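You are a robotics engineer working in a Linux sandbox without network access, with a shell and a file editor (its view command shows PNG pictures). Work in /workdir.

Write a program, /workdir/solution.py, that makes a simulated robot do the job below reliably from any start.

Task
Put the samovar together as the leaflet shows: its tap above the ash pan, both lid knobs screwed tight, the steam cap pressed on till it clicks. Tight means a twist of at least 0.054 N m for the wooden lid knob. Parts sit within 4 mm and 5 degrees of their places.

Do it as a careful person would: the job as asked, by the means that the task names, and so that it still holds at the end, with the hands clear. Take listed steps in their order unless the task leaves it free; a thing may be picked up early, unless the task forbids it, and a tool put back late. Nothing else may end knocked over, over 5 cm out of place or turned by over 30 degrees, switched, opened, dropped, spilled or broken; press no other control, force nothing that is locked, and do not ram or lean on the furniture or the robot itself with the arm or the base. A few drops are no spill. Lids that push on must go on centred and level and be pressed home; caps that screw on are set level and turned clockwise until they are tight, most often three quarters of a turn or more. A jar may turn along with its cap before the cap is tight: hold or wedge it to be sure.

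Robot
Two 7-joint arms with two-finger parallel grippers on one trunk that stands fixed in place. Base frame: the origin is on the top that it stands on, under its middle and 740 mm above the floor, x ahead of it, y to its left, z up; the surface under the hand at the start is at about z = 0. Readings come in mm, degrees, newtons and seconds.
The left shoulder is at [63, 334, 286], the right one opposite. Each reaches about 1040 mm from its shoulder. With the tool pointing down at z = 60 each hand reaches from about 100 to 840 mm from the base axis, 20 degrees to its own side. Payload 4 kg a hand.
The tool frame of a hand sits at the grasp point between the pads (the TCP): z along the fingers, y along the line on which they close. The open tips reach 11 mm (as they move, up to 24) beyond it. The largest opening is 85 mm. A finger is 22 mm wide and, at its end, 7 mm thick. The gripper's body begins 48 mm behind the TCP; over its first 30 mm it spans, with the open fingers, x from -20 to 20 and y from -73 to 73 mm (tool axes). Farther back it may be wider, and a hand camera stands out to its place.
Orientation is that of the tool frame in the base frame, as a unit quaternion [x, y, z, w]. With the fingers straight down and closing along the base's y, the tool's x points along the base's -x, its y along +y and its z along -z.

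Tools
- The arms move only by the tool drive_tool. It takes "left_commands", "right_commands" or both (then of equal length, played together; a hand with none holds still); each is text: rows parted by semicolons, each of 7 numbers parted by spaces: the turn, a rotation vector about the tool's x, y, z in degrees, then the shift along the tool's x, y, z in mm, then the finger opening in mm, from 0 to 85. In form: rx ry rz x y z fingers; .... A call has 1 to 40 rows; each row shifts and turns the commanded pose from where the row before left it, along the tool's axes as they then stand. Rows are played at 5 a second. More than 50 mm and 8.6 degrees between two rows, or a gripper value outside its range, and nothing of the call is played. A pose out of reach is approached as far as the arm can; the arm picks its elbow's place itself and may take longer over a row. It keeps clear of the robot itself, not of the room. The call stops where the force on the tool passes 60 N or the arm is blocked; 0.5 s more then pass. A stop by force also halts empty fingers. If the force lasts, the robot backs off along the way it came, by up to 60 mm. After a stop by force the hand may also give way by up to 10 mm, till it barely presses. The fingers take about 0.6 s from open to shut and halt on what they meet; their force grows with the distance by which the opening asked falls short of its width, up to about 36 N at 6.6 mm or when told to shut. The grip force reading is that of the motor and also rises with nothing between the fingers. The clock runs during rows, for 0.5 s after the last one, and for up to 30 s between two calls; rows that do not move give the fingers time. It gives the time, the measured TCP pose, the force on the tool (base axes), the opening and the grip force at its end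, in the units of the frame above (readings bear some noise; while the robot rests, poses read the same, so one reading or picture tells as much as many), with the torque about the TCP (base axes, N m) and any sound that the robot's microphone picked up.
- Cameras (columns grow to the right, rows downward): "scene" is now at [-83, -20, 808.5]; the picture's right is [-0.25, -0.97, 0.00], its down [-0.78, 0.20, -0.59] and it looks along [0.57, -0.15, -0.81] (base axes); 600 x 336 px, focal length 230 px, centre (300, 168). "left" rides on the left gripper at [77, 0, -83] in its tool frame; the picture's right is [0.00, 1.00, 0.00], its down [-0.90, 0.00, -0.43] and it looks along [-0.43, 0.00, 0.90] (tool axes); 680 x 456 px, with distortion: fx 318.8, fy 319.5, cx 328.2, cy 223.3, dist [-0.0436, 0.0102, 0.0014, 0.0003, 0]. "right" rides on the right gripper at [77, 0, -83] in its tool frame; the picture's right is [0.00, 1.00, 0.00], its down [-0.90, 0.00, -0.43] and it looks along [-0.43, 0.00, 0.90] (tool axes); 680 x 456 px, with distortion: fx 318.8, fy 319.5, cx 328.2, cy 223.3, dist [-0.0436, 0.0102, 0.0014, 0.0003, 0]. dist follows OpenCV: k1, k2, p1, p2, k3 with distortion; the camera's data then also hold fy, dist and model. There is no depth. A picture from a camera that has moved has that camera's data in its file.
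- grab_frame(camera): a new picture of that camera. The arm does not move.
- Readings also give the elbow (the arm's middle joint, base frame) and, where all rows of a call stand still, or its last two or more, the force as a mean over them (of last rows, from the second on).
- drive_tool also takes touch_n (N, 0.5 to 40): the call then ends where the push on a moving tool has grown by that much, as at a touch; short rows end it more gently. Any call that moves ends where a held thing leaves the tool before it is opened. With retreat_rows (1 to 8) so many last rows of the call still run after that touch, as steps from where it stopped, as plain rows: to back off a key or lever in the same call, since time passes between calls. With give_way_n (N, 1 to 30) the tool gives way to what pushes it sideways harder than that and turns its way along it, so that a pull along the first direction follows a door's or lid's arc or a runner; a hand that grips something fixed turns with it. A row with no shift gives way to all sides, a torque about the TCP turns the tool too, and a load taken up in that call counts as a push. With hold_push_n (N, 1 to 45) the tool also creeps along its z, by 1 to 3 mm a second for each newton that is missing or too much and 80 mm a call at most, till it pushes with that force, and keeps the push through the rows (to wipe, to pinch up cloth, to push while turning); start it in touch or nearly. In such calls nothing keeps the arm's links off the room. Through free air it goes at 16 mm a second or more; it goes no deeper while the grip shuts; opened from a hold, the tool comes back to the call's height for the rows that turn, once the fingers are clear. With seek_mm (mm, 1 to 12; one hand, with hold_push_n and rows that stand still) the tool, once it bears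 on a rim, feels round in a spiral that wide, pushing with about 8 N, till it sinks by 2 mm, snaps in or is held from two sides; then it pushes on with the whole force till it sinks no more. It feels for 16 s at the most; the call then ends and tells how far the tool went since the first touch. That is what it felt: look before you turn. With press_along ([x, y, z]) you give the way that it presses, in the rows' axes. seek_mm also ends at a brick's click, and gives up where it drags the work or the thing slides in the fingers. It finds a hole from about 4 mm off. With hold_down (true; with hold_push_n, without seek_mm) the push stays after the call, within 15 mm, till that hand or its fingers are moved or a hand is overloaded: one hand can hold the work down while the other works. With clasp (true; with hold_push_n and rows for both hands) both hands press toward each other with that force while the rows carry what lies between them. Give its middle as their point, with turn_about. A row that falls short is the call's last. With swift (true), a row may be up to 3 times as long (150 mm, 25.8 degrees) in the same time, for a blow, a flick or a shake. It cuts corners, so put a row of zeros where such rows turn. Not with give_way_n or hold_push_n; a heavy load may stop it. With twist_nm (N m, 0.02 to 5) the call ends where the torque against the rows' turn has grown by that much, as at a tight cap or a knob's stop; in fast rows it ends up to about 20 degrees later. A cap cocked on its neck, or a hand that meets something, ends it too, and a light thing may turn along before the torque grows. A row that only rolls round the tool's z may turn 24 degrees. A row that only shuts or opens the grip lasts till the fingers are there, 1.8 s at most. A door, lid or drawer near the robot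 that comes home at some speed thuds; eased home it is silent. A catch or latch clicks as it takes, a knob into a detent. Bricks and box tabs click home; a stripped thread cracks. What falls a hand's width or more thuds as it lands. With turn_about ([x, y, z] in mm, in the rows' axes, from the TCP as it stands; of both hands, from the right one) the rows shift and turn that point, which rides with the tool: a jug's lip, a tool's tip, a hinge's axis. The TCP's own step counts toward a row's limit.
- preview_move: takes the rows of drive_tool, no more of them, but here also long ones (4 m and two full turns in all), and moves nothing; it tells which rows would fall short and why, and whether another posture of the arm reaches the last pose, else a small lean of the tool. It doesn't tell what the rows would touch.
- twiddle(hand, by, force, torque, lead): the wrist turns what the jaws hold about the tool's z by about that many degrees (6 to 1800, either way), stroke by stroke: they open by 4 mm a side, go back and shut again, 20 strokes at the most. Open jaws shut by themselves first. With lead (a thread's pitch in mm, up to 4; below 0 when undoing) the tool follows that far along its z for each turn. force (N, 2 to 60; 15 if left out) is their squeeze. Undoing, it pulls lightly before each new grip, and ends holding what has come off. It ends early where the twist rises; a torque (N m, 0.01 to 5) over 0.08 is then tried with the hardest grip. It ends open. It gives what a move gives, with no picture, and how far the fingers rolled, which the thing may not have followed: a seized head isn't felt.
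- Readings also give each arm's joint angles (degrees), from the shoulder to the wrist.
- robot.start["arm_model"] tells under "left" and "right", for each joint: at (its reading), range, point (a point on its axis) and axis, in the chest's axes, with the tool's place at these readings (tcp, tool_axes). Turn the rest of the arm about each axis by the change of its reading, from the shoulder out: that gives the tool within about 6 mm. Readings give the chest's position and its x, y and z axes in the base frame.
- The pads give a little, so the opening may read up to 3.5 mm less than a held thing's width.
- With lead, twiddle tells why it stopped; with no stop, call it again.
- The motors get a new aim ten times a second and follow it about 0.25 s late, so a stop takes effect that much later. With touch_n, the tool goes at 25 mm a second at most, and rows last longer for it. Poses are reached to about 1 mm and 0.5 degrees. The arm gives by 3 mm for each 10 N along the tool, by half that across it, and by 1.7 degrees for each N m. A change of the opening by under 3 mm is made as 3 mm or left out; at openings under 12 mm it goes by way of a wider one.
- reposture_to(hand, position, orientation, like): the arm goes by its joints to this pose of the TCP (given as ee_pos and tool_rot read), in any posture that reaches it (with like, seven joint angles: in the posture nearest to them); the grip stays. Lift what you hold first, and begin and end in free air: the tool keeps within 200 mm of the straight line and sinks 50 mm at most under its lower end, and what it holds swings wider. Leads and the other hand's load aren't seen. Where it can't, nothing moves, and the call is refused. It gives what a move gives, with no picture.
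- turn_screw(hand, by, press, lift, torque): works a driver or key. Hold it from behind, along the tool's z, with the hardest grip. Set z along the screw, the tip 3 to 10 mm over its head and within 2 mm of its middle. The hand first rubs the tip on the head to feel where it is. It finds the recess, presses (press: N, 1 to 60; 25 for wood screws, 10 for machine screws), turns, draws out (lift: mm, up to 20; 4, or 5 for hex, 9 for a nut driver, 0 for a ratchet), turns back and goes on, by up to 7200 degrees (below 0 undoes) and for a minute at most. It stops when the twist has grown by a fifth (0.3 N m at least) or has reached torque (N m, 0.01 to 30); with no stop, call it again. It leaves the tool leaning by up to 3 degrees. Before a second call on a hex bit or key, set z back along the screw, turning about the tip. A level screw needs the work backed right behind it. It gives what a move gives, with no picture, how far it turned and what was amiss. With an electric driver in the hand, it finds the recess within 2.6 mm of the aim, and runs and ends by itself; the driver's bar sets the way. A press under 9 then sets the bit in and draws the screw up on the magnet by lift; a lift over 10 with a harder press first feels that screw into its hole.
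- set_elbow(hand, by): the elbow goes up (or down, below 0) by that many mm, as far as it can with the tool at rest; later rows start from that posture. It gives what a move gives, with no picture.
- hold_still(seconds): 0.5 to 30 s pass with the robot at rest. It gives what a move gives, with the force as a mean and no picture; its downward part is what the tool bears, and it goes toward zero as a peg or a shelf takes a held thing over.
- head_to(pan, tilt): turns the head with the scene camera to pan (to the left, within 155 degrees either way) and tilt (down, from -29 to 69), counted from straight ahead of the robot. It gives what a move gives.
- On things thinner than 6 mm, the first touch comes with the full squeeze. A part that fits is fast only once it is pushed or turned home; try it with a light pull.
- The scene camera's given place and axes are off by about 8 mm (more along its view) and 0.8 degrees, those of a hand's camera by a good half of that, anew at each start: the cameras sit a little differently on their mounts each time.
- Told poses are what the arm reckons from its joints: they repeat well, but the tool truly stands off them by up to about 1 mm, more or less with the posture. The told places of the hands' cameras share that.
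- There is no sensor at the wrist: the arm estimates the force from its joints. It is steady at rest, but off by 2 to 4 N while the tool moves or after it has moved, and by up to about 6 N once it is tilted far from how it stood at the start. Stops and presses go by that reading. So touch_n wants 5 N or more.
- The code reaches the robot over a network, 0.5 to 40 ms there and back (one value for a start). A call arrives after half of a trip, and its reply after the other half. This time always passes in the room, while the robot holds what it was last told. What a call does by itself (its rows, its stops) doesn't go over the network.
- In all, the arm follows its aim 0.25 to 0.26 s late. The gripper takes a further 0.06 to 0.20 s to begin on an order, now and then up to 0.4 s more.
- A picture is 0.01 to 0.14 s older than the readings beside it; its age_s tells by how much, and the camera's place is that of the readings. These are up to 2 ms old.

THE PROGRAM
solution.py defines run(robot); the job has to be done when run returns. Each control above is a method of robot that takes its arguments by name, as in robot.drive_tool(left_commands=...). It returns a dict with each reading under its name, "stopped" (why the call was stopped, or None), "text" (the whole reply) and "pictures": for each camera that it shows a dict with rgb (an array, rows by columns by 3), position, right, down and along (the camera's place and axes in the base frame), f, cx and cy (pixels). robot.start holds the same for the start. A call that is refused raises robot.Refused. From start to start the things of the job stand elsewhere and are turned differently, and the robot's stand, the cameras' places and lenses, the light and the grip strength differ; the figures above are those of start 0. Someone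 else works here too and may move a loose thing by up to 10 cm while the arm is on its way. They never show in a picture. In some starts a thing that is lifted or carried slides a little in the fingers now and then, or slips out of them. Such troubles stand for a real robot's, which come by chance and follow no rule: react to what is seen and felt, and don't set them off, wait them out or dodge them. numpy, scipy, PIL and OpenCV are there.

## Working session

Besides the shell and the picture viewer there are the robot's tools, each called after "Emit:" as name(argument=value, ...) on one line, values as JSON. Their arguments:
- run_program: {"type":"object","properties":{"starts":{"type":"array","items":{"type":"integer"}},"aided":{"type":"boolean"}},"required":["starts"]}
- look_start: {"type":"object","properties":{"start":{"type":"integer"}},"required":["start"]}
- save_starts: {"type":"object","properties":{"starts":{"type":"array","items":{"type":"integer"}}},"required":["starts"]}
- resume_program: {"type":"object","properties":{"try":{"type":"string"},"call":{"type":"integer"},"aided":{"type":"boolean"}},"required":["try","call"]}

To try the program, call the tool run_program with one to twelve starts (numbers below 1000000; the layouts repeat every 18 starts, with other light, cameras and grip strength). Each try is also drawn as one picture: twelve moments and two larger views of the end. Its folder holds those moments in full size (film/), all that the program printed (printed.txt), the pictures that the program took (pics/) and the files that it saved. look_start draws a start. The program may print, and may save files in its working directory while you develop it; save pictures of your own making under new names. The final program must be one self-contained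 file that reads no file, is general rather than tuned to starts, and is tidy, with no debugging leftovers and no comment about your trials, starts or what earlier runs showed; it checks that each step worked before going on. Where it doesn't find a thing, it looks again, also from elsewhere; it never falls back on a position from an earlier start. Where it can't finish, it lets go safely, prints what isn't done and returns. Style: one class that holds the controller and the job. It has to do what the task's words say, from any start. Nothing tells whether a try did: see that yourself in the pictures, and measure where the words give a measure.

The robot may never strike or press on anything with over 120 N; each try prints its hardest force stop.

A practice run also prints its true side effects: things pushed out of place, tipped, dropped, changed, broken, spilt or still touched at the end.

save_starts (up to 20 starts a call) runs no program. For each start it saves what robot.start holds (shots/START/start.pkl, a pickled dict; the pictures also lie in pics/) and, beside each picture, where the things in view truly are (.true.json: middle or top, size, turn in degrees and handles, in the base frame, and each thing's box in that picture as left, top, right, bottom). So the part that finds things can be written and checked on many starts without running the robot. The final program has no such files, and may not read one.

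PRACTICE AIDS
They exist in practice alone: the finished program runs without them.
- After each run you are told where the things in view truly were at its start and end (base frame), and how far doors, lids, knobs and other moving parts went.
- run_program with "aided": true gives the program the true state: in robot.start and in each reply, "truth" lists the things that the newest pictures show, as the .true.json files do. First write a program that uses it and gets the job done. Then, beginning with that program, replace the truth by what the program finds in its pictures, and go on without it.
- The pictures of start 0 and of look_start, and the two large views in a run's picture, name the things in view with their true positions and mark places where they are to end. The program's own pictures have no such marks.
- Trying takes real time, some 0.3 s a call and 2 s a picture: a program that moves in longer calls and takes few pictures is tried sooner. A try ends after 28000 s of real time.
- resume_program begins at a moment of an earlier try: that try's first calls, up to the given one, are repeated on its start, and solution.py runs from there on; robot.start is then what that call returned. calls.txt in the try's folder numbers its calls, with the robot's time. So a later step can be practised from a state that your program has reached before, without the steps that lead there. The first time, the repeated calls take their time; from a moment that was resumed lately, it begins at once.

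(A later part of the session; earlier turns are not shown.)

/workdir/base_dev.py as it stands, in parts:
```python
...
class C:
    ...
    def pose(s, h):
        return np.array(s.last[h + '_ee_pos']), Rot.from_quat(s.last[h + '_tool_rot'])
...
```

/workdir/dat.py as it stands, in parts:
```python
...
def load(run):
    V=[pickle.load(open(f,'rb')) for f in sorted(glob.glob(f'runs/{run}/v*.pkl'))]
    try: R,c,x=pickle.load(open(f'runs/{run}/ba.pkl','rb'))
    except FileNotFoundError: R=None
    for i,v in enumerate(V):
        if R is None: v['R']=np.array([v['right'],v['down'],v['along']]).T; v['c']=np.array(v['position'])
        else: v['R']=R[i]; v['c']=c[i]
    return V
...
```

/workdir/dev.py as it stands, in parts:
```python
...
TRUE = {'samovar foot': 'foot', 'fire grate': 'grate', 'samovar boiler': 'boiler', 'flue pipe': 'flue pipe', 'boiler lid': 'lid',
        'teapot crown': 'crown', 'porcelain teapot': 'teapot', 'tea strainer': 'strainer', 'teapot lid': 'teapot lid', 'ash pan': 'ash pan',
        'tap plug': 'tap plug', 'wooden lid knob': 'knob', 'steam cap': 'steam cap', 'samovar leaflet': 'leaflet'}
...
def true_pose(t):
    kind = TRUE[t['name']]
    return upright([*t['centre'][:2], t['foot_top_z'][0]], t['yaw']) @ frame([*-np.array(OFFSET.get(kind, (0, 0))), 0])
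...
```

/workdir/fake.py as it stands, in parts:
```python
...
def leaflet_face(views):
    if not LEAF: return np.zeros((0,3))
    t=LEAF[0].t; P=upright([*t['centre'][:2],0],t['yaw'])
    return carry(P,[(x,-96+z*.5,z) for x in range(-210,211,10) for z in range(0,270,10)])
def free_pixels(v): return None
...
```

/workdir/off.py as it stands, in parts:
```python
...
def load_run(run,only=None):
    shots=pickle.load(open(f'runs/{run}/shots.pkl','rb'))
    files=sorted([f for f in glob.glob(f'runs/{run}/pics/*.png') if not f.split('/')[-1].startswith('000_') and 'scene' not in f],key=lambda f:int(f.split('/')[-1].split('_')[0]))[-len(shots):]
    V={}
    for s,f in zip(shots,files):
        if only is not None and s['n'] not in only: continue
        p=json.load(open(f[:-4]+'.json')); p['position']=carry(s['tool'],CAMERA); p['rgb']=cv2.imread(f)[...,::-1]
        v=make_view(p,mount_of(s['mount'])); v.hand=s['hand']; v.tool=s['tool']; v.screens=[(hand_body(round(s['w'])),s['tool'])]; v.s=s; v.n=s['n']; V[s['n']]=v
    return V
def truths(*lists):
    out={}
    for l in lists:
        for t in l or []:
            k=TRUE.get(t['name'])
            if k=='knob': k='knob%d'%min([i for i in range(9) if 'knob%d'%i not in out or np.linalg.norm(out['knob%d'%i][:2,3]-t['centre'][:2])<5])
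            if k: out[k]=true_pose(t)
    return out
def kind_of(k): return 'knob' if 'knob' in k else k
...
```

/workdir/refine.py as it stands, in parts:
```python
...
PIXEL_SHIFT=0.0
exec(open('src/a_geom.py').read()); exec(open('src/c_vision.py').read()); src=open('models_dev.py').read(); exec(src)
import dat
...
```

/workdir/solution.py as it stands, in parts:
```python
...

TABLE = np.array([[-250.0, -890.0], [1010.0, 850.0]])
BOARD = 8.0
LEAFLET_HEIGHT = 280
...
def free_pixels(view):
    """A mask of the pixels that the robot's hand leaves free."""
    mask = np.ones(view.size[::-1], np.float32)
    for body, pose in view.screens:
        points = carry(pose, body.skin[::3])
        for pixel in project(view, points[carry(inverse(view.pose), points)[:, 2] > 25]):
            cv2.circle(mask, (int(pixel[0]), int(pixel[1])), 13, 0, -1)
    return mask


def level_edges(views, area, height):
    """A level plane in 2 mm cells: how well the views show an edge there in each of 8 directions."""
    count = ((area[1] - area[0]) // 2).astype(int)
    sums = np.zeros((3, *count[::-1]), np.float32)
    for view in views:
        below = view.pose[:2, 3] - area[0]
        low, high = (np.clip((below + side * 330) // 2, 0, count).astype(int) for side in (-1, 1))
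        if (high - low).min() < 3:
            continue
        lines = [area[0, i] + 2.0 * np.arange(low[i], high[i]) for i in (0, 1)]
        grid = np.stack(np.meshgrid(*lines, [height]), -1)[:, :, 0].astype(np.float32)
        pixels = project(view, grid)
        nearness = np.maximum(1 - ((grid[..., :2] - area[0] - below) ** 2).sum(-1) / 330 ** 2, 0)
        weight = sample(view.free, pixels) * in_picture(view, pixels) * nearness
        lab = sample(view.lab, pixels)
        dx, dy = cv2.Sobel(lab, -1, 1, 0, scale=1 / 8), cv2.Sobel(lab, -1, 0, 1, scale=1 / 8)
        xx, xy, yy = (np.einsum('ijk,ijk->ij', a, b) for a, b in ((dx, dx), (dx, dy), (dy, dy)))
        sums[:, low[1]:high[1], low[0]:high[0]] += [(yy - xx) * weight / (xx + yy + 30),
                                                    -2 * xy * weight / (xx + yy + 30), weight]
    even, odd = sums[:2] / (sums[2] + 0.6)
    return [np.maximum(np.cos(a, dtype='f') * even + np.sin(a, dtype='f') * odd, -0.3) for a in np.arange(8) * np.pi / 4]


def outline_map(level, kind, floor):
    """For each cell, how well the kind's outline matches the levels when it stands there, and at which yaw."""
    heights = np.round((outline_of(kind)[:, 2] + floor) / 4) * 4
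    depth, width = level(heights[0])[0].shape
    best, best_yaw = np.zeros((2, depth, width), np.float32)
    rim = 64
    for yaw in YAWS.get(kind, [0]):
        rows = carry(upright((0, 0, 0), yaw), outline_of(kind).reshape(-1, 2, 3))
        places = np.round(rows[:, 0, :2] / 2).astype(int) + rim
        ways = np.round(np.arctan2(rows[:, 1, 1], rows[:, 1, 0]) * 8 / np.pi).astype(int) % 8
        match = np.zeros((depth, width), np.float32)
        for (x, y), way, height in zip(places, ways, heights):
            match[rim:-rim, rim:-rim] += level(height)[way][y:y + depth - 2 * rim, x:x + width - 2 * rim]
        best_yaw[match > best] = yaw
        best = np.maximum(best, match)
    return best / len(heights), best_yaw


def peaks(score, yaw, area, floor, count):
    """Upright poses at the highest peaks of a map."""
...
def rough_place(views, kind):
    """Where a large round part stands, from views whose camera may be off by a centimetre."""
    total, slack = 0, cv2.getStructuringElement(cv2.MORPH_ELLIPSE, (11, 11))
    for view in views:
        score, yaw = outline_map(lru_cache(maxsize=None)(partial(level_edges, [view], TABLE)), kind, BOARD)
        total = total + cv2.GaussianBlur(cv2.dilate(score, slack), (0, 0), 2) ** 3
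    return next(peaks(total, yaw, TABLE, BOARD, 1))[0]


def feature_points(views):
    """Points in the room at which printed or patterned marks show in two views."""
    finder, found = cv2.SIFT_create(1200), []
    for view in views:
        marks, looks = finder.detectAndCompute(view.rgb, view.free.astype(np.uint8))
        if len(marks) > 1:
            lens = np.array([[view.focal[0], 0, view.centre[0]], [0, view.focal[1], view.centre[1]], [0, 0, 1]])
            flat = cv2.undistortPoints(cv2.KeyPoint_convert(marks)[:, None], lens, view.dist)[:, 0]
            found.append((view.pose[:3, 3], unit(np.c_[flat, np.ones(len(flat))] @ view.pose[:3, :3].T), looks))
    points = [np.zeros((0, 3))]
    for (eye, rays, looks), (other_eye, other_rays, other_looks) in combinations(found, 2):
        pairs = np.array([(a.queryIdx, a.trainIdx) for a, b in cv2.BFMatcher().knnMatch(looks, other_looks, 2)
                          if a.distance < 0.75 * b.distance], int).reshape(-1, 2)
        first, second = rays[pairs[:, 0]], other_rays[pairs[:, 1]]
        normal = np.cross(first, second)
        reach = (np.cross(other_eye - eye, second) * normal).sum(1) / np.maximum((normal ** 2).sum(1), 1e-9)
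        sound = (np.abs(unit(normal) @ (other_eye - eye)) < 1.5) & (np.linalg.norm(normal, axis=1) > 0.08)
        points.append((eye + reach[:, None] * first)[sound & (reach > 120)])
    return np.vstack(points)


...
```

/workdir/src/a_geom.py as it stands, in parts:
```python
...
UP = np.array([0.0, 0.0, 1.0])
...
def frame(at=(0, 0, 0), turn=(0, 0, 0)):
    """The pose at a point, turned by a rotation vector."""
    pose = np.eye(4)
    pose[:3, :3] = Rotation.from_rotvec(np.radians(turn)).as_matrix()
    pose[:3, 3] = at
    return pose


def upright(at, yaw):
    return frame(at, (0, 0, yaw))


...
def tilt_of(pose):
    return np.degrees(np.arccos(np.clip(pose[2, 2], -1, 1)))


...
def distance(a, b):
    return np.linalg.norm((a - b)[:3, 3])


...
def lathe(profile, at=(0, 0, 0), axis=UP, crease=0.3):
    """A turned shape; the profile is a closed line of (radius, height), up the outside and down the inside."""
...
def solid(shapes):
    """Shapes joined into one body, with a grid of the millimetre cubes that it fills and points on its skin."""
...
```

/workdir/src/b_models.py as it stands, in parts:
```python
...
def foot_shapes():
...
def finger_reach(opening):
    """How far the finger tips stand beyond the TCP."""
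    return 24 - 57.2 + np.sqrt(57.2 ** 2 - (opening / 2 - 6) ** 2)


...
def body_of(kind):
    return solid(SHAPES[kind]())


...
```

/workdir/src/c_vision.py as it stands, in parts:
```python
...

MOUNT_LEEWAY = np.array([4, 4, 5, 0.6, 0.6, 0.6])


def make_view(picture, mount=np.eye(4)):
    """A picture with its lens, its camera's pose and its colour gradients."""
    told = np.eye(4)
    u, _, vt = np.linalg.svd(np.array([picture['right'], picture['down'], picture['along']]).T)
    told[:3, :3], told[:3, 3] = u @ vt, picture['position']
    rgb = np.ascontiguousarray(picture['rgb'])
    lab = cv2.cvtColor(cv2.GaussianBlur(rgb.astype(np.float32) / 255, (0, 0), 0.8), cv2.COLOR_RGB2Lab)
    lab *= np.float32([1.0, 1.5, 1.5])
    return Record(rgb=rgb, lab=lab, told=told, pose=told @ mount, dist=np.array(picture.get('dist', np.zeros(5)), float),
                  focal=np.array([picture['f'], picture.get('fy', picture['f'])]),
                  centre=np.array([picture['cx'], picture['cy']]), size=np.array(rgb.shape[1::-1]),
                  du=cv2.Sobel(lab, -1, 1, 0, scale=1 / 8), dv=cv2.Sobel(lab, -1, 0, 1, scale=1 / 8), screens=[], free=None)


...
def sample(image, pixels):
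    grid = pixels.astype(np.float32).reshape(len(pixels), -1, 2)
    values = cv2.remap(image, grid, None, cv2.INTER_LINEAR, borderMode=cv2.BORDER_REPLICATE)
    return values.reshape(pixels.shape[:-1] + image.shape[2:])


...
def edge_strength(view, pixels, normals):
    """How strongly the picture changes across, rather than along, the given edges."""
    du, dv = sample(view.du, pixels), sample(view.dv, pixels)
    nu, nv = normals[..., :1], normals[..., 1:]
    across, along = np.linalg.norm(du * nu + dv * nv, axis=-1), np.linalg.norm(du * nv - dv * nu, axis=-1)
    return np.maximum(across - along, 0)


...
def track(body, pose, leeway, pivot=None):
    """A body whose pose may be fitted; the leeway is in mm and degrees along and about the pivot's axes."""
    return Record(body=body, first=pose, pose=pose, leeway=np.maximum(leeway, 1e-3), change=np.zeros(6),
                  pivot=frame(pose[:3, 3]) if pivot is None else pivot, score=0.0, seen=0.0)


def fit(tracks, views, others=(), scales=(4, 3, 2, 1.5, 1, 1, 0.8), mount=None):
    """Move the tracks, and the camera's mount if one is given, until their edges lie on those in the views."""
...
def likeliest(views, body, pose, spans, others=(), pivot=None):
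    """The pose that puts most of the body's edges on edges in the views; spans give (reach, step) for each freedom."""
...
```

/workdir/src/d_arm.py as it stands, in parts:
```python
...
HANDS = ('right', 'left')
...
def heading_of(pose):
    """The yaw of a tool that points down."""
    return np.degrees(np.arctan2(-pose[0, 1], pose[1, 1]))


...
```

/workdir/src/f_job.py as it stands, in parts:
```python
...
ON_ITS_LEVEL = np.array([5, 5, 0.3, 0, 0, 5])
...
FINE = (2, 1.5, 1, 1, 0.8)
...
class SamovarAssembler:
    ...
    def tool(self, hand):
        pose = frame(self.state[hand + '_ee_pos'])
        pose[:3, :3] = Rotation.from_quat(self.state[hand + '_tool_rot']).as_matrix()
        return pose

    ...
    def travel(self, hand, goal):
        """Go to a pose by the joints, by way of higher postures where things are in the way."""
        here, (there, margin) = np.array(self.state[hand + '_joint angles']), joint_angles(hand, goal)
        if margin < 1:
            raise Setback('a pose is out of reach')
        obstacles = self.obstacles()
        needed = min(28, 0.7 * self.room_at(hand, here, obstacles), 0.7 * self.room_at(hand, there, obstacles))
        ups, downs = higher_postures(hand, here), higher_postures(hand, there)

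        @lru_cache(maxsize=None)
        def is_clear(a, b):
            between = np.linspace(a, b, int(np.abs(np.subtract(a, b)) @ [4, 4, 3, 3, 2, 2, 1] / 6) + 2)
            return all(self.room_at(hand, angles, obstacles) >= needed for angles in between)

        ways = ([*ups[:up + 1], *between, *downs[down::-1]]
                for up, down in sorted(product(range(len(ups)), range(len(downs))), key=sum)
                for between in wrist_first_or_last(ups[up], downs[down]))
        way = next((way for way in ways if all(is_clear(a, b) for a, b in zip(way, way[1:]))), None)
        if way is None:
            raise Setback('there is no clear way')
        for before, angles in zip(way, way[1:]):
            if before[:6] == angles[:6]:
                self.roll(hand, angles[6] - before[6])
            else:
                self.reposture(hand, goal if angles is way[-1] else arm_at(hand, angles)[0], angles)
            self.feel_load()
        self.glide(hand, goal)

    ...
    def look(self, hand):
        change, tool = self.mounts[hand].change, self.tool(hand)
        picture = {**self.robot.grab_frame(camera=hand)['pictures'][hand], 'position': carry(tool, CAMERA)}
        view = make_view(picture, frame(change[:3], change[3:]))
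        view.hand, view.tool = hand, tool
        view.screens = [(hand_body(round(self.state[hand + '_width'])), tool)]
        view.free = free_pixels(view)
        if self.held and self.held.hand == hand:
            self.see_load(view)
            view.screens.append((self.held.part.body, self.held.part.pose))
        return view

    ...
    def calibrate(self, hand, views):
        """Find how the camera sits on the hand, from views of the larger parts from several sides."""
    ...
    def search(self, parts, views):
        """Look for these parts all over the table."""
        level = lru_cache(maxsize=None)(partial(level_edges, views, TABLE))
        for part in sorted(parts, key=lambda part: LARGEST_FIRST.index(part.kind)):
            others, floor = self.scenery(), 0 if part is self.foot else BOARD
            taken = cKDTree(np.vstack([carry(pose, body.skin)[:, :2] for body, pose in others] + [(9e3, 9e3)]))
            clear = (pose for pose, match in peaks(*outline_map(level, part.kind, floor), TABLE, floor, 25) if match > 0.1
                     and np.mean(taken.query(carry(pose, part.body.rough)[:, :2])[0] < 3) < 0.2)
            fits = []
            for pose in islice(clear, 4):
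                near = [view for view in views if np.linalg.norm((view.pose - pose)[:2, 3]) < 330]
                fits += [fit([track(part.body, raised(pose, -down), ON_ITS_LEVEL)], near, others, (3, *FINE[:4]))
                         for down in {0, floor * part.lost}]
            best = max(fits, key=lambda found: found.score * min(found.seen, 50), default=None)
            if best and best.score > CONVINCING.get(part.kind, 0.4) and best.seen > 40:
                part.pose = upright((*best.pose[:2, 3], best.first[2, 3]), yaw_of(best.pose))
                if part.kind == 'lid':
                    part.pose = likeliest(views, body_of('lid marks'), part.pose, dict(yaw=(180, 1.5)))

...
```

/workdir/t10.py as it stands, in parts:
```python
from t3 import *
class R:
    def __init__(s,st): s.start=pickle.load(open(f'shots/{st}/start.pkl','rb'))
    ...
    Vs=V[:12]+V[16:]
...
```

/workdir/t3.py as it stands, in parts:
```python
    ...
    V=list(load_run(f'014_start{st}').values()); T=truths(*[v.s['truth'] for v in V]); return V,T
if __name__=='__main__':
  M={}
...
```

View /workdir/pics/a.png

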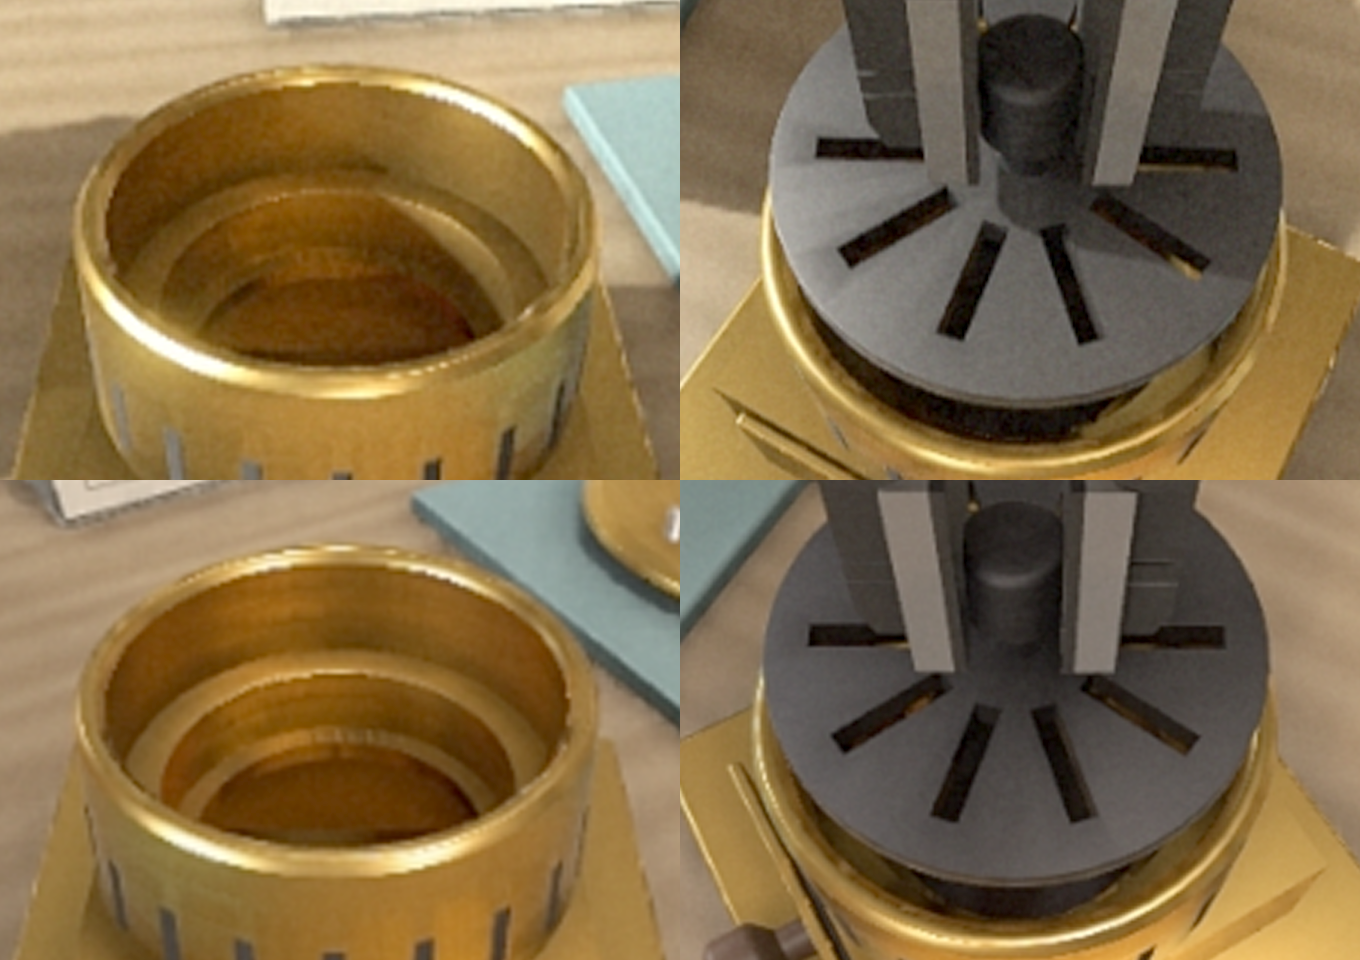

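```bash
cd /workdir && echo "import resource; print('maxrss MB',resource.getrusage(0).ru_maxrss//1024)" >> t10.py; python t10.py 0
```

```text
0 {'ash pan': (np.float64(2.1), 0), 'tap plug': (np.float64(0.8), 6)} leaf 1316 [-243. -102.    0.] [218.  58. 270.] [-243.   55.  270.] t 7 18 2 5
maxrss MB 838
```

```bash
cd /workdir && cat > ed.py <<'E'
def sub(f,a,b,n=1):
    f={'G':'src/a_geom.py','M':'src/b_models.py','V':'src/c_vision.py','W':'src/c_wsearch.py','A':'src/d_arm.py','S':'src/e_steps.py','J':'src/f_job.py','D':'dev.py'}.get(f,f)
    s=open(f).read(); assert s.count(a)>=1,('missing',a); assert n==0 or s.count(a)==1,('many',a); open(f,'w').write(s.replace(a,b))
def method(name,new,f='src/f_job.py'):
    """replace a whole method (or function) by name"""
    import re
    s=open(f).read(); m=re.search(r'^( *)def %s\(.*?\n(?=\n*(?:\1(?:def |# -|@)|def |class |# -|[A-Z_]+ = )|\Z)'%name,s,re.S|re.M); assert m,name
    open(f,'w').write(s[:m.start()]+new.lstrip('\n')+s[m.end():])
E
python - <<'E'
from ed import *
sub('V',"""    lab *= np.float32([1.0, 1.5, 1.5])
    return Record(rgb=rgb, lab=lab, told=told, pose=told @ mount, dist=np.array(picture.get('dist', np.zeros(5)), float),
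                  focal=np.array([picture['f'], picture.get('fy', picture['f'])]),
                  centre=np.array([picture['cx'], picture['cy']]), size=np.array(rgb.shape[1::-1]),
                  du=cv2.Sobel(lab, -1, 1, 0, scale=1 / 8), dv=cv2.Sobel(lab, -1, 0, 1, scale=1 / 8), screens=[], free=None)
""","""    lab *= np.float32([1.0, 1.5, 1.5]) * FIXED_POINT
    du, dv = (cv2.Sobel(lab, -1, *order, scale=1 / 8).astype(np.int16) for order in ((1, 0), (0, 1)))
    return Record(rgb=rgb, lab=lab.astype(np.int16), du=du, dv=dv, told=told, pose=told @ mount, screens=[], free=None,
                  focal=np.array([picture['f'], picture.get('fy', picture['f'])]),
                  centre=np.array([picture['cx'], picture['cy']]), size=np.array(rgb.shape[1::-1]),
                  dist=np.array(picture.get('dist', np.zeros(5)), float))
""")
sub('V',"MOUNT_LEEWAY = np.array([4, 4, 5, 0.6, 0.6, 0.6])\n","MOUNT_LEEWAY = np.array([4, 4, 5, 0.6, 0.6, 0.6])\nFIXED_POINT = 128\n")
sub('V',"    return values.reshape(pixels.shape[:-1] + image.shape[2:])","    return values.reshape(pixels.shape[:-1] + image.shape[2:]) / np.float32(FIXED_POINT)")
sub('W',"mask = np.ones(view.size[::-1], np.float32)","mask = np.full(view.size[::-1], FIXED_POINT, np.uint8)")
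sub('W',"view.free.astype(np.uint8)","view.free")
sub('W',"""    return [np.maximum(np.cos(a, dtype='f') * even + np.sin(a, dtype='f') * odd, -0.3) for a in np.arange(8) * np.pi / 4]""",
"""    return [(100 * np.maximum(np.cos(angle) * even + np.sin(angle) * odd, -0.3)).astype(np.int8)
            for angle in np.arange(8, dtype=np.float32) * np.pi / 4]""")
sub('W',"how well the views show an edge there in each of 8 directions.","how well (in per cent) the views show an edge there in each of 8 directions.")
sub('W',"best, best_yaw = np.zeros((2, depth, width), np.float32)","best, best_yaw = np.zeros((2, depth, width), np.int16)")
sub('W',"match = np.zeros((depth, width), np.float32)","match = np.zeros((depth, width), np.int16)")
sub('W',"return best / len(heights), best_yaw","return best / np.float32(100 * len(heights)), best_yaw")
sub('W',"TABLE = np.array([[-250.0, -890.0], [1010.0, 850.0]])\n","")
sub('W','''def level_edges(''','''def area_under(views):
    """The lowest and highest corner of the part of the table that the views look down on."""
    eyes = np.array([view.pose[:2, 3] for view in views])
    return np.array([eyes.min(0) - 330, eyes.max(0) + 330])


def level_edges(''')
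sub('W',"""    total, slack = 0, cv2""","""    total, area, slack = 0, area_under(views), cv2""")
sub('W',"[view], TABLE)","[view], area)"); sub('W',"peaks(total, yaw, TABLE,","peaks(total, yaw, area,")
sub('J',"        level = lru_cache(maxsize=None)(partial(level_edges, views, TABLE))","        area = area_under(views)\n        level = lru_cache(maxsize=20)(partial(level_edges, views, area))")
sub('J',"floor), TABLE, floor","floor), area, floor")
sub('M',"@lru_cache(maxsize=None)\ndef hand_body","@lru_cache(maxsize=6)\ndef hand_body")
E
cat > t11.py <<'E'
from off import *
import sys,resource
rss=lambda:resource.getrusage(0).ru_maxrss//1024
print('base',rss())
class R:
    def __init__(s,st): s.start=pickle.load(open(f'shots/0/start.pkl','rb'))
run=sys.argv[1]; sh=pickle.load(open(f'runs/{run}/shots.pkl','rb')); T=truths(*[s['truth'] for s in sh[:36]]); d=SamovarAssembler(R(0)); print('bodies',rss())
V=list(load_run(run,[s['n'] for s in sh[:int(sys.argv[2])]]).values()); print('views',rss())
for v in V: v.pose=v.told; v.free=free_pixels(v)
def rep():
    out={}
    for n,p in d.parts.items():
        if p.pose is None: out[n]=None; continue
        k=min([k for k in T if kind_of(k)==p.kind],key=lambda k:distance(T[k],p.pose)); e=distance(T[k],p.pose)
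        if e>1.8: out[n]=round(float(e),1)
    print(out,{h:m.change.round(1).tolist() for h,m in d.mounts.items()},rss(),'%.0f'%(time.time()-t))
t=time.time()
for h in HANDS: d.calibrate(h,V[:16])
for i in range(2):
    for p in d.parts.values(): p.pose=None
    d.search(list(d.parts.values()),[v for v in V if d.mounts[v.hand].known]); rep()
    for h in HANDS: d.calibrate(h,V)
print(len(leaflet_face(V)),rss())
E
python t11.py 015_start102 16 & python t11.py 015_start113 24 > /tmp/b.txt; wait; cat /tmp/b.txt
```

```text
base 82
bodies 110
views 237
{'ash pan': 190.6, 'grate': 306.1} {'right': [5.6, 2.9, 2.5, 0.4, -0.2, 0.5], 'left': [-1.3, 1.3, -6.5, -0.5, -0.2, -0.0]} 308 17
{'ash pan': 190.4, 'grate': 306.0} {'right': [5.5, 2.1, 2.6, 0.3, -0.2, 0.5], 'left': [-2.1, 1.8, -5.2, -0.4, 0.0, -0.3]} 312 31
1288 332
base 82
bodies 113
views 299
{'boiler': 3.1, 'tap plug': 142.9, 'flue pipe': 6.3, 'steam cap': 685.7, 'strainer': None, 'teapot lid': 2.8} {'right': [0.5, 1.8, 6.1, -0.0, 0.2, -0.6], 'left': [-2.4, -3.6, 5.9, 0.2, 0.2, 0.2]} 392 19
{} {'right': [0.7, 1.0, 6.7, -0.1, 0.2, -0.6], 'left': [-2.4, -3.2, 8.5, 0.3, 0.1, 0.8]} 394 38
1176 421
```

```bash
cd /workdir && cat > t12.py <<'E'
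"""relative bias of the bring measurement in old runs"""
from off import *
import sys
def events(run):
    L=open(f'runs/{run}/lines.txt').read().split('\n')
    return [(int(l.split()[0]),re.match(r'\d+ bring (.*?) \d',l)[1]) for l in L if re.match(r'\d+ bring ',l)]
def collect(runs,held):
    out=[]
    for run in runs:
        sh=pickle.load(open(f'runs/{run}/shots.pkl','rb')); ns=[s['n'] for s in sh]
        for n,base in events(run):
            i=ns.index(n)
            if sh[i]['held']==held: V=load_run(run,ns[i-1:i+1]); out.append((run,base,list(V.values())))
    return out
def tp(v,kind,near):
    ts=[t for t in v.s['truth'] if TRUE.get(t['name'])==kind]
    return min((true_pose(t) for t in ts),key=lambda p:distance(p,near)) if ts else None
def evaluate(E,body=None,verbose=False):
    R=[]
    for run,base,vs in E:
        v=vs[-1]; s=v.s; hk=kind_of(s['held'])
        for w in vs: w.screens=w.screens[:1]+[(body_of(hk),w.tool@w.s['inhand'])]
        P=s['poses']; others=[(body_of(kind_of(k)),p) for k,p in P.items() if p is not None and k not in (base,s['held'])]
        f=fit([track(body or body_of(base),P[base],ON_ITS_LEVEL)],vs,others,(3,)+FINE); L=v.tool@s['inhand']; tb,tl=tp(v,base,P[base]),tp(v,hk,L)
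        if tb is None or tl is None: continue
        Rz=upright((0,0,0),heading_of(v.tool)+180)[:2,:2]
        R.append([*((f.pose-tb)[:2,3]@Rz),*((L-tl)[:2,3]@Rz),f.score])
        if verbose: print(run,v.n,np.array(R[-1]))
    R=np.array(R); D=R[:,:2]-R[:,2:4]; print(len(R),'base',R[:,:2].mean(0),'load',R[:,2:4].mean(0),'rel',D.mean(0),'sd',D.std(0),'score %.3f'%R[:,4].mean(),flush=True)
if __name__=='__main__':
    E=collect([r.split('/')[1] for r in sorted(glob.glob('runs/%s_*/shots.pkl'%sys.argv[1]))],sys.argv[2]); evaluate(E)
E
python t12.py 015 grate; python - <<'E'
from ed import *
sub('V',"""    lab *= np.float32([1.0, 1.5, 1.5]) * FIXED_POINT
    du, dv = (cv2.Sobel(lab, -1, *order, scale=1 / 8).astype(np.int16) for order in ((1, 0), (0, 1)))
    return Record(rgb=rgb, lab=lab.astype(np.int16), du=du, dv=dv, told=told, pose=told @ mount, screens=[], free=None,
""","""    lab = (lab * np.float32([1.0, 1.5, 1.5]) * FIXED_POINT).astype(np.int16)
    return Record(rgb=rgb, lab=lab, told=told, pose=told @ mount, screens=[], free=None,
""")
sub('V',"its camera's pose and its colour gradients.","its camera's pose and its smoothed colours.")
sub('V',"""    du, dv = sample(view.du, pixels), sample(view.dv, pixels)
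    nu, nv = normals[..., :1], normals[..., 1:]
    across, along = np.linalg.norm(du * nu + dv * nv, axis=-1), np.linalg.norm(du * nv - dv * nu, axis=-1)
    return np.maximum(across - along, 0)""","""    across, along = (np.linalg.norm(sample(view.lab, pixels + way) - sample(view.lab, pixels - way), axis=-1) / 2
                     for way in (normals, normals[..., ::-1] * [1, -1]))
    return np.maximum(across - along, 0)""")
E
python t12.py 015 grate;  python t11.py 015_start102 16 & python t11.py 015_start113 24 > /tmp/b.txt; wait; cat /tmp/b.txt
```

```text
21 base [ 0.6  -0.48] load [-0.09 -0.06] rel [ 0.7  -0.42] sd [0.91 0.36] score 0.548
21 base [ 0.6  -0.48] load [-0.09 -0.06] rel [ 0.7  -0.42] sd [0.91 0.36] score 0.553
base 82
bodies 111
views 172
{'ash pan': 190.6, 'grate': 306.1} {'right': [5.5, 2.9, 2.6, 0.4, -0.2, 0.5], 'left': [-1.1, 1.3, -6.3, -0.5, -0.2, -0.1]} 251 18
{'ash pan': 190.4, 'grate': 306.1} {'right': [5.5, 2.1, 2.6, 0.3, -0.2, 0.5], 'left': [-2.1, 1.9, -5.0, -0.3, 0.0, -0.3]} 255 31
1288 274
base 82
bodies 113
views 198
{'boiler': 3.1, 'tap plug': 142.7, 'flue pipe': 6.4, 'steam cap': 685.8, 'strainer': None, 'teapot lid': 2.8} {'right': [0.5, 1.8, 6.0, -0.0, 0.2, -0.6], 'left': [-2.4, -3.6, 6.1, 0.2, 0.2, 0.2]} 307 22
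{} {'right': [0.7, 1.1, 6.6, -0.1, 0.2, -0.6], 'left': [-2.5, -3.1, 8.6, 0.3, 0.1, 0.7]} 308 38
1204 335
```

```bash
cd /workdir && cat > t13.py <<'E'
from t12 import *
E=collect([r.split('/')[1] for r in sorted(glob.glob('runs/015_*/shots.pkl'))],'grate')
E=[e for e in E if max(t['tilt'] for t in e[2][-1].s['truth'] if t['name']=='fire grate')<1]
def foot(prof,crease=.3):
    S=foot_shapes(); S[3]=lathe(prof,crease=crease); return solid(S)
evaluate(E)
def bead(ro,ri,top,wall,c=None):
    r=(ro-ri)/2; c=.586*r
    return [(30,48),(wall,48),(wall,top-2*r+.5),(ro,top-2*r+c),(ro,top-c),(ro-c,top),(ri+c,top),(ri,top-c),(ri,62),(30,62)]
for a in [(41.5,38.2,83.6,41.5),(42,37.6,84,41),(42,38.2,84,41),(42,37.6,83.4,41),(42.4,37.6,84,41),(41.6,37.6,84,41),(42,37,84,41),(42,37.6,84,40.3),(42,37.6,84,41.6)]:
    print(a,end=' '); evaluate(E,foot(bead(*a)))
print('nocrease'); evaluate(E,foot(bead(42,37.6,84,41),0))
evaluate(E,foot(bead(42,37.6,84,41)),True)
E
python t13.py
```

```text
14 base [ 0.21 -0.39] load [-0.17  0.11] rel [ 0.38 -0.5 ] sd [0.62 0.38] score 0.561
(41.5, 38.2, 83.6, 41.5) 14 base [ 0.17 -0.29] load [-0.17  0.11] rel [ 0.34 -0.4 ] sd [0.59 0.34] score 0.559
(42, 37.6, 84, 41) 14 base [-0.  -0.3] load [-0.17  0.11] rel [ 0.17 -0.42] sd [0.57 0.37] score 0.528
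(42, 38.2, 84, 41) 14 base [ 0.02 -0.29] load [-0.17  0.11] rel [ 0.19 -0.4 ] sd [0.55 0.36] score 0.528
(42, 37.6, 83.4, 41) 14 base [ 0.   -0.24] load [-0.17  0.11] rel [ 0.17 -0.35] sd [0.59 0.36] score 0.531
(42.4, 37.6, 84, 41) 14 base [-0.01 -0.4 ] load [-0.17  0.11] rel [ 0.16 -0.52] sd [0.62 0.37] score 0.510
(41.6, 37.6, 84, 41) 14 base [ 0.07 -0.28] load [-0.17  0.11] rel [ 0.24 -0.4 ] sd [0.56 0.38] score 0.544
(42, 37, 84, 41) 14 base [ 0.01 -0.25] load [-0.17  0.11] rel [ 0.18 -0.36] sd [0.51 0.38] score 0.545
(42, 37.6, 84, 40.3) 14 base [-0.01 -0.32] load [-0.17  0.11] rel [ 0.17 -0.43] sd [0.59 0.37] score 0.537
(42, 37.6, 84, 41.6) 14 base [ 0.02 -0.31] load [-0.17  0.11] rel [ 0.19 -0.42] sd [0.6  0.36] score 0.539
nocrease
14 base [-0.05 -0.31] load [-0.17  0.11] rel [ 0.12 -0.43] sd [0.56 0.38] score 0.535
015_start101 82 [ 0.1   0.68 -0.25  0.81  0.55]
015_start101 172 [ 0.36 -0.69  0.71  0.52  0.56]
015_start101 261 [ 1.45 -0.57  0.89  0.32  0.56]
015_start102 82 [-0.29  0.38 -0.84  0.53  0.5 ]
015_start102 172 [ 0.01  0.26 -0.56  0.61  0.49]
015_start104 82 [-0.22 -0.29  0.09 -0.08  0.5 ]
015_start107 107 [-0.33 -0.33 -0.65  0.47  0.52]
015_start107 197 [-0.01 -0.63 -0.49 -0.04  0.52]
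015_start107 287 [-0.15 -0.68 -0.41 -0.24  0.52]
015_start107 377 [-0.06 -0.8  -0.72 -0.18  0.52]
015_start107 646 [-0.15 -0.76 -0.2  -0.65  0.53]
015_start108 102 [ 0.15 -0.95  1.25 -0.49  0.56]
015_start113 160 [-1.29  0.   -0.56  0.11  0.56]
015_start113 249 [ 0.37  0.15 -0.64 -0.08  0.52]
14 base [-0.  -0.3] load [-0.17  0.11] rel [ 0.17 -0.42] sd [0.57 0.37] score 0.528
```

```bash
cd /workdir && cat > t14.py <<'E'
from t12 import *
body=body_of('grate'); rows=[]
for run in sys.argv[1:]:
    sh=pickle.load(open(f'runs/{run}/shots.pkl','rb')); ref=None; pick=[]
    for s in sh:
        if s['held']!='grate': ref=None; continue
        ref=s['inhand'] if ref is None else ref; pick.append((s['n'],ref))
    pick=pick[:46]; V=load_run(run,[n for n,_ in pick])
    for n,ref in pick:
        v=V[n]; t=[t for t in v.s['truth'] if t['name']=='fire grate']
        if not t or abs(t[0]['foot_top_z'][1]-27-(v.tool@ref)[2,3])>9: continue
        exp=v.tool@ref; piv=v.tool@frame(UP*(finger_reach(14)-9)); others=[(body_of('foot'),v.s['poses']['foot'])]; out=[]
        f0=fit([track(body,exp,[.5,.3,2,.7,5,.7],piv)],[v],others,FINE)
        st=likeliest([v],body,exp,dict(z=(6,1),pitch=(27,1.5)),others,piv); f1=fit([track(body,st,[.5,.3,2,.7,3,.7],piv)],[v],others,FINE)
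        rows.append((n,exp[2,3],t[0]['tilt'],tilt_of(f0.pose),f0.score,tilt_of(f1.pose),f1.score))
R=np.array(rows)
for name,m in (('above',R[:,1]>85),('rim',(R[:,1]<=85)&(R[:,1]>70)),('in',R[:,1]<=70)):
    r=R[m]; best=np.where(r[:,6]>r[:,4]+.02,r[:,5],r[:,3]); print(name,len(r),'plain',np.percentile(abs(r[:,3]-r[:,2]),[50,80,95]),'search',np.percentile(abs(r[:,5]-r[:,2]),[50,80,95]),'best',np.percentile(abs(best-r[:,2]),[50,80,95]))
print(R[R[:,1]>70][:36])
E
python t14.py 015_start102 015_start104 015_start101
```

```text
above 34 plain [0.42 0.9  5.63] search [0.4  0.63 0.8 ] best [0.4  0.64 0.74]
rim 56 plain [ 4.63  7.85 10.43] search [0.57 4.66 7.19] best [0.59 2.95 6.86]
in 25 plain [1.14 2.81 6.93] search [ 3.07 23.5  26.54] best [1.14 3.85 7.51]
[[ 80.    93.66   0.     0.19   0.55   0.2    0.55]
 [ 82.    94.96   0.     0.26   0.59   0.27   0.59]
 [ 86.    77.56   5.     1.23   0.5    4.86   0.49]
 [ 88.    85.76   5.     2.73   0.49   5.4    0.53]
 [ 91.    78.47   6.     1.22   0.44   6.42   0.48]
 [ 93.    84.47   6.     1.02   0.45   6.01   0.5 ]
 [ 98.    84.31   0.     0.28   0.54   0.29   0.54]
 [103.    85.81   0.     0.02   0.55   0.03   0.55]
 [106.    78.82   4.     0.18   0.4    3.78   0.54]
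 [108.    86.42   4.     1.13   0.43   4.66   0.51]
 [113.    85.9    0.     0.21   0.54   0.23   0.54]
 [116.    79.5    6.     1.32   0.4    6.44   0.48]
 [118.    84.1    6.     0.47   0.43   6.27   0.55]
 [123.    84.78   4.     0.43   0.44   4.18   0.51]
 [128.    84.46   6.     0.79   0.37  13.59   0.32]
 [131.    80.58   6.     0.56   0.4    6.03   0.46]
 [133.    84.28   6.     1.42   0.35   7.03   0.38]
 [136.    77.96   7.     8.52   0.4    0.62   0.34]
 [138.    83.46   6.     6.49   0.47   6.18   0.48]
 [146.    79.06   1.     1.3    0.47  12.8    0.41]
 [148.    85.56   2.     1.81   0.54   1.83   0.54]
 [170.    94.56   1.     0.6    0.56   0.59   0.56]
 [172.    94.55   0.     0.29   0.6    0.25   0.61]
 [176.    76.15   9.     0.68   0.4   10.44   0.37]
 [178.    85.45   8.     3.     0.47   7.81   0.52]
 [181.    78.86   8.     0.96   0.43   7.72   0.49]
 [183.    85.56   8.     1.19   0.42   7.58   0.54]
 [203.    83.07   2.     1.62   0.48   2.29   0.5 ]
 [206.    77.36  10.     0.97   0.35  11.33   0.47]
 [208.    84.46   9.     2.01   0.38   9.34   0.53]
 [ 80.    94.6    0.     0.32   0.45   0.33   0.45]
 [ 82.    94.1    0.     0.32   0.49   0.32   0.49]
 [ 98.    82.22  11.     1.42   0.31   8.05   0.37]
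 [101.    83.18  10.    16.01   0.2    3.88   0.4 ]
 [103.    82.78  11.    16.07   0.18   3.94   0.35]
 [106.    73.91  11.    15.3    0.25   2.48   0.32]]
```

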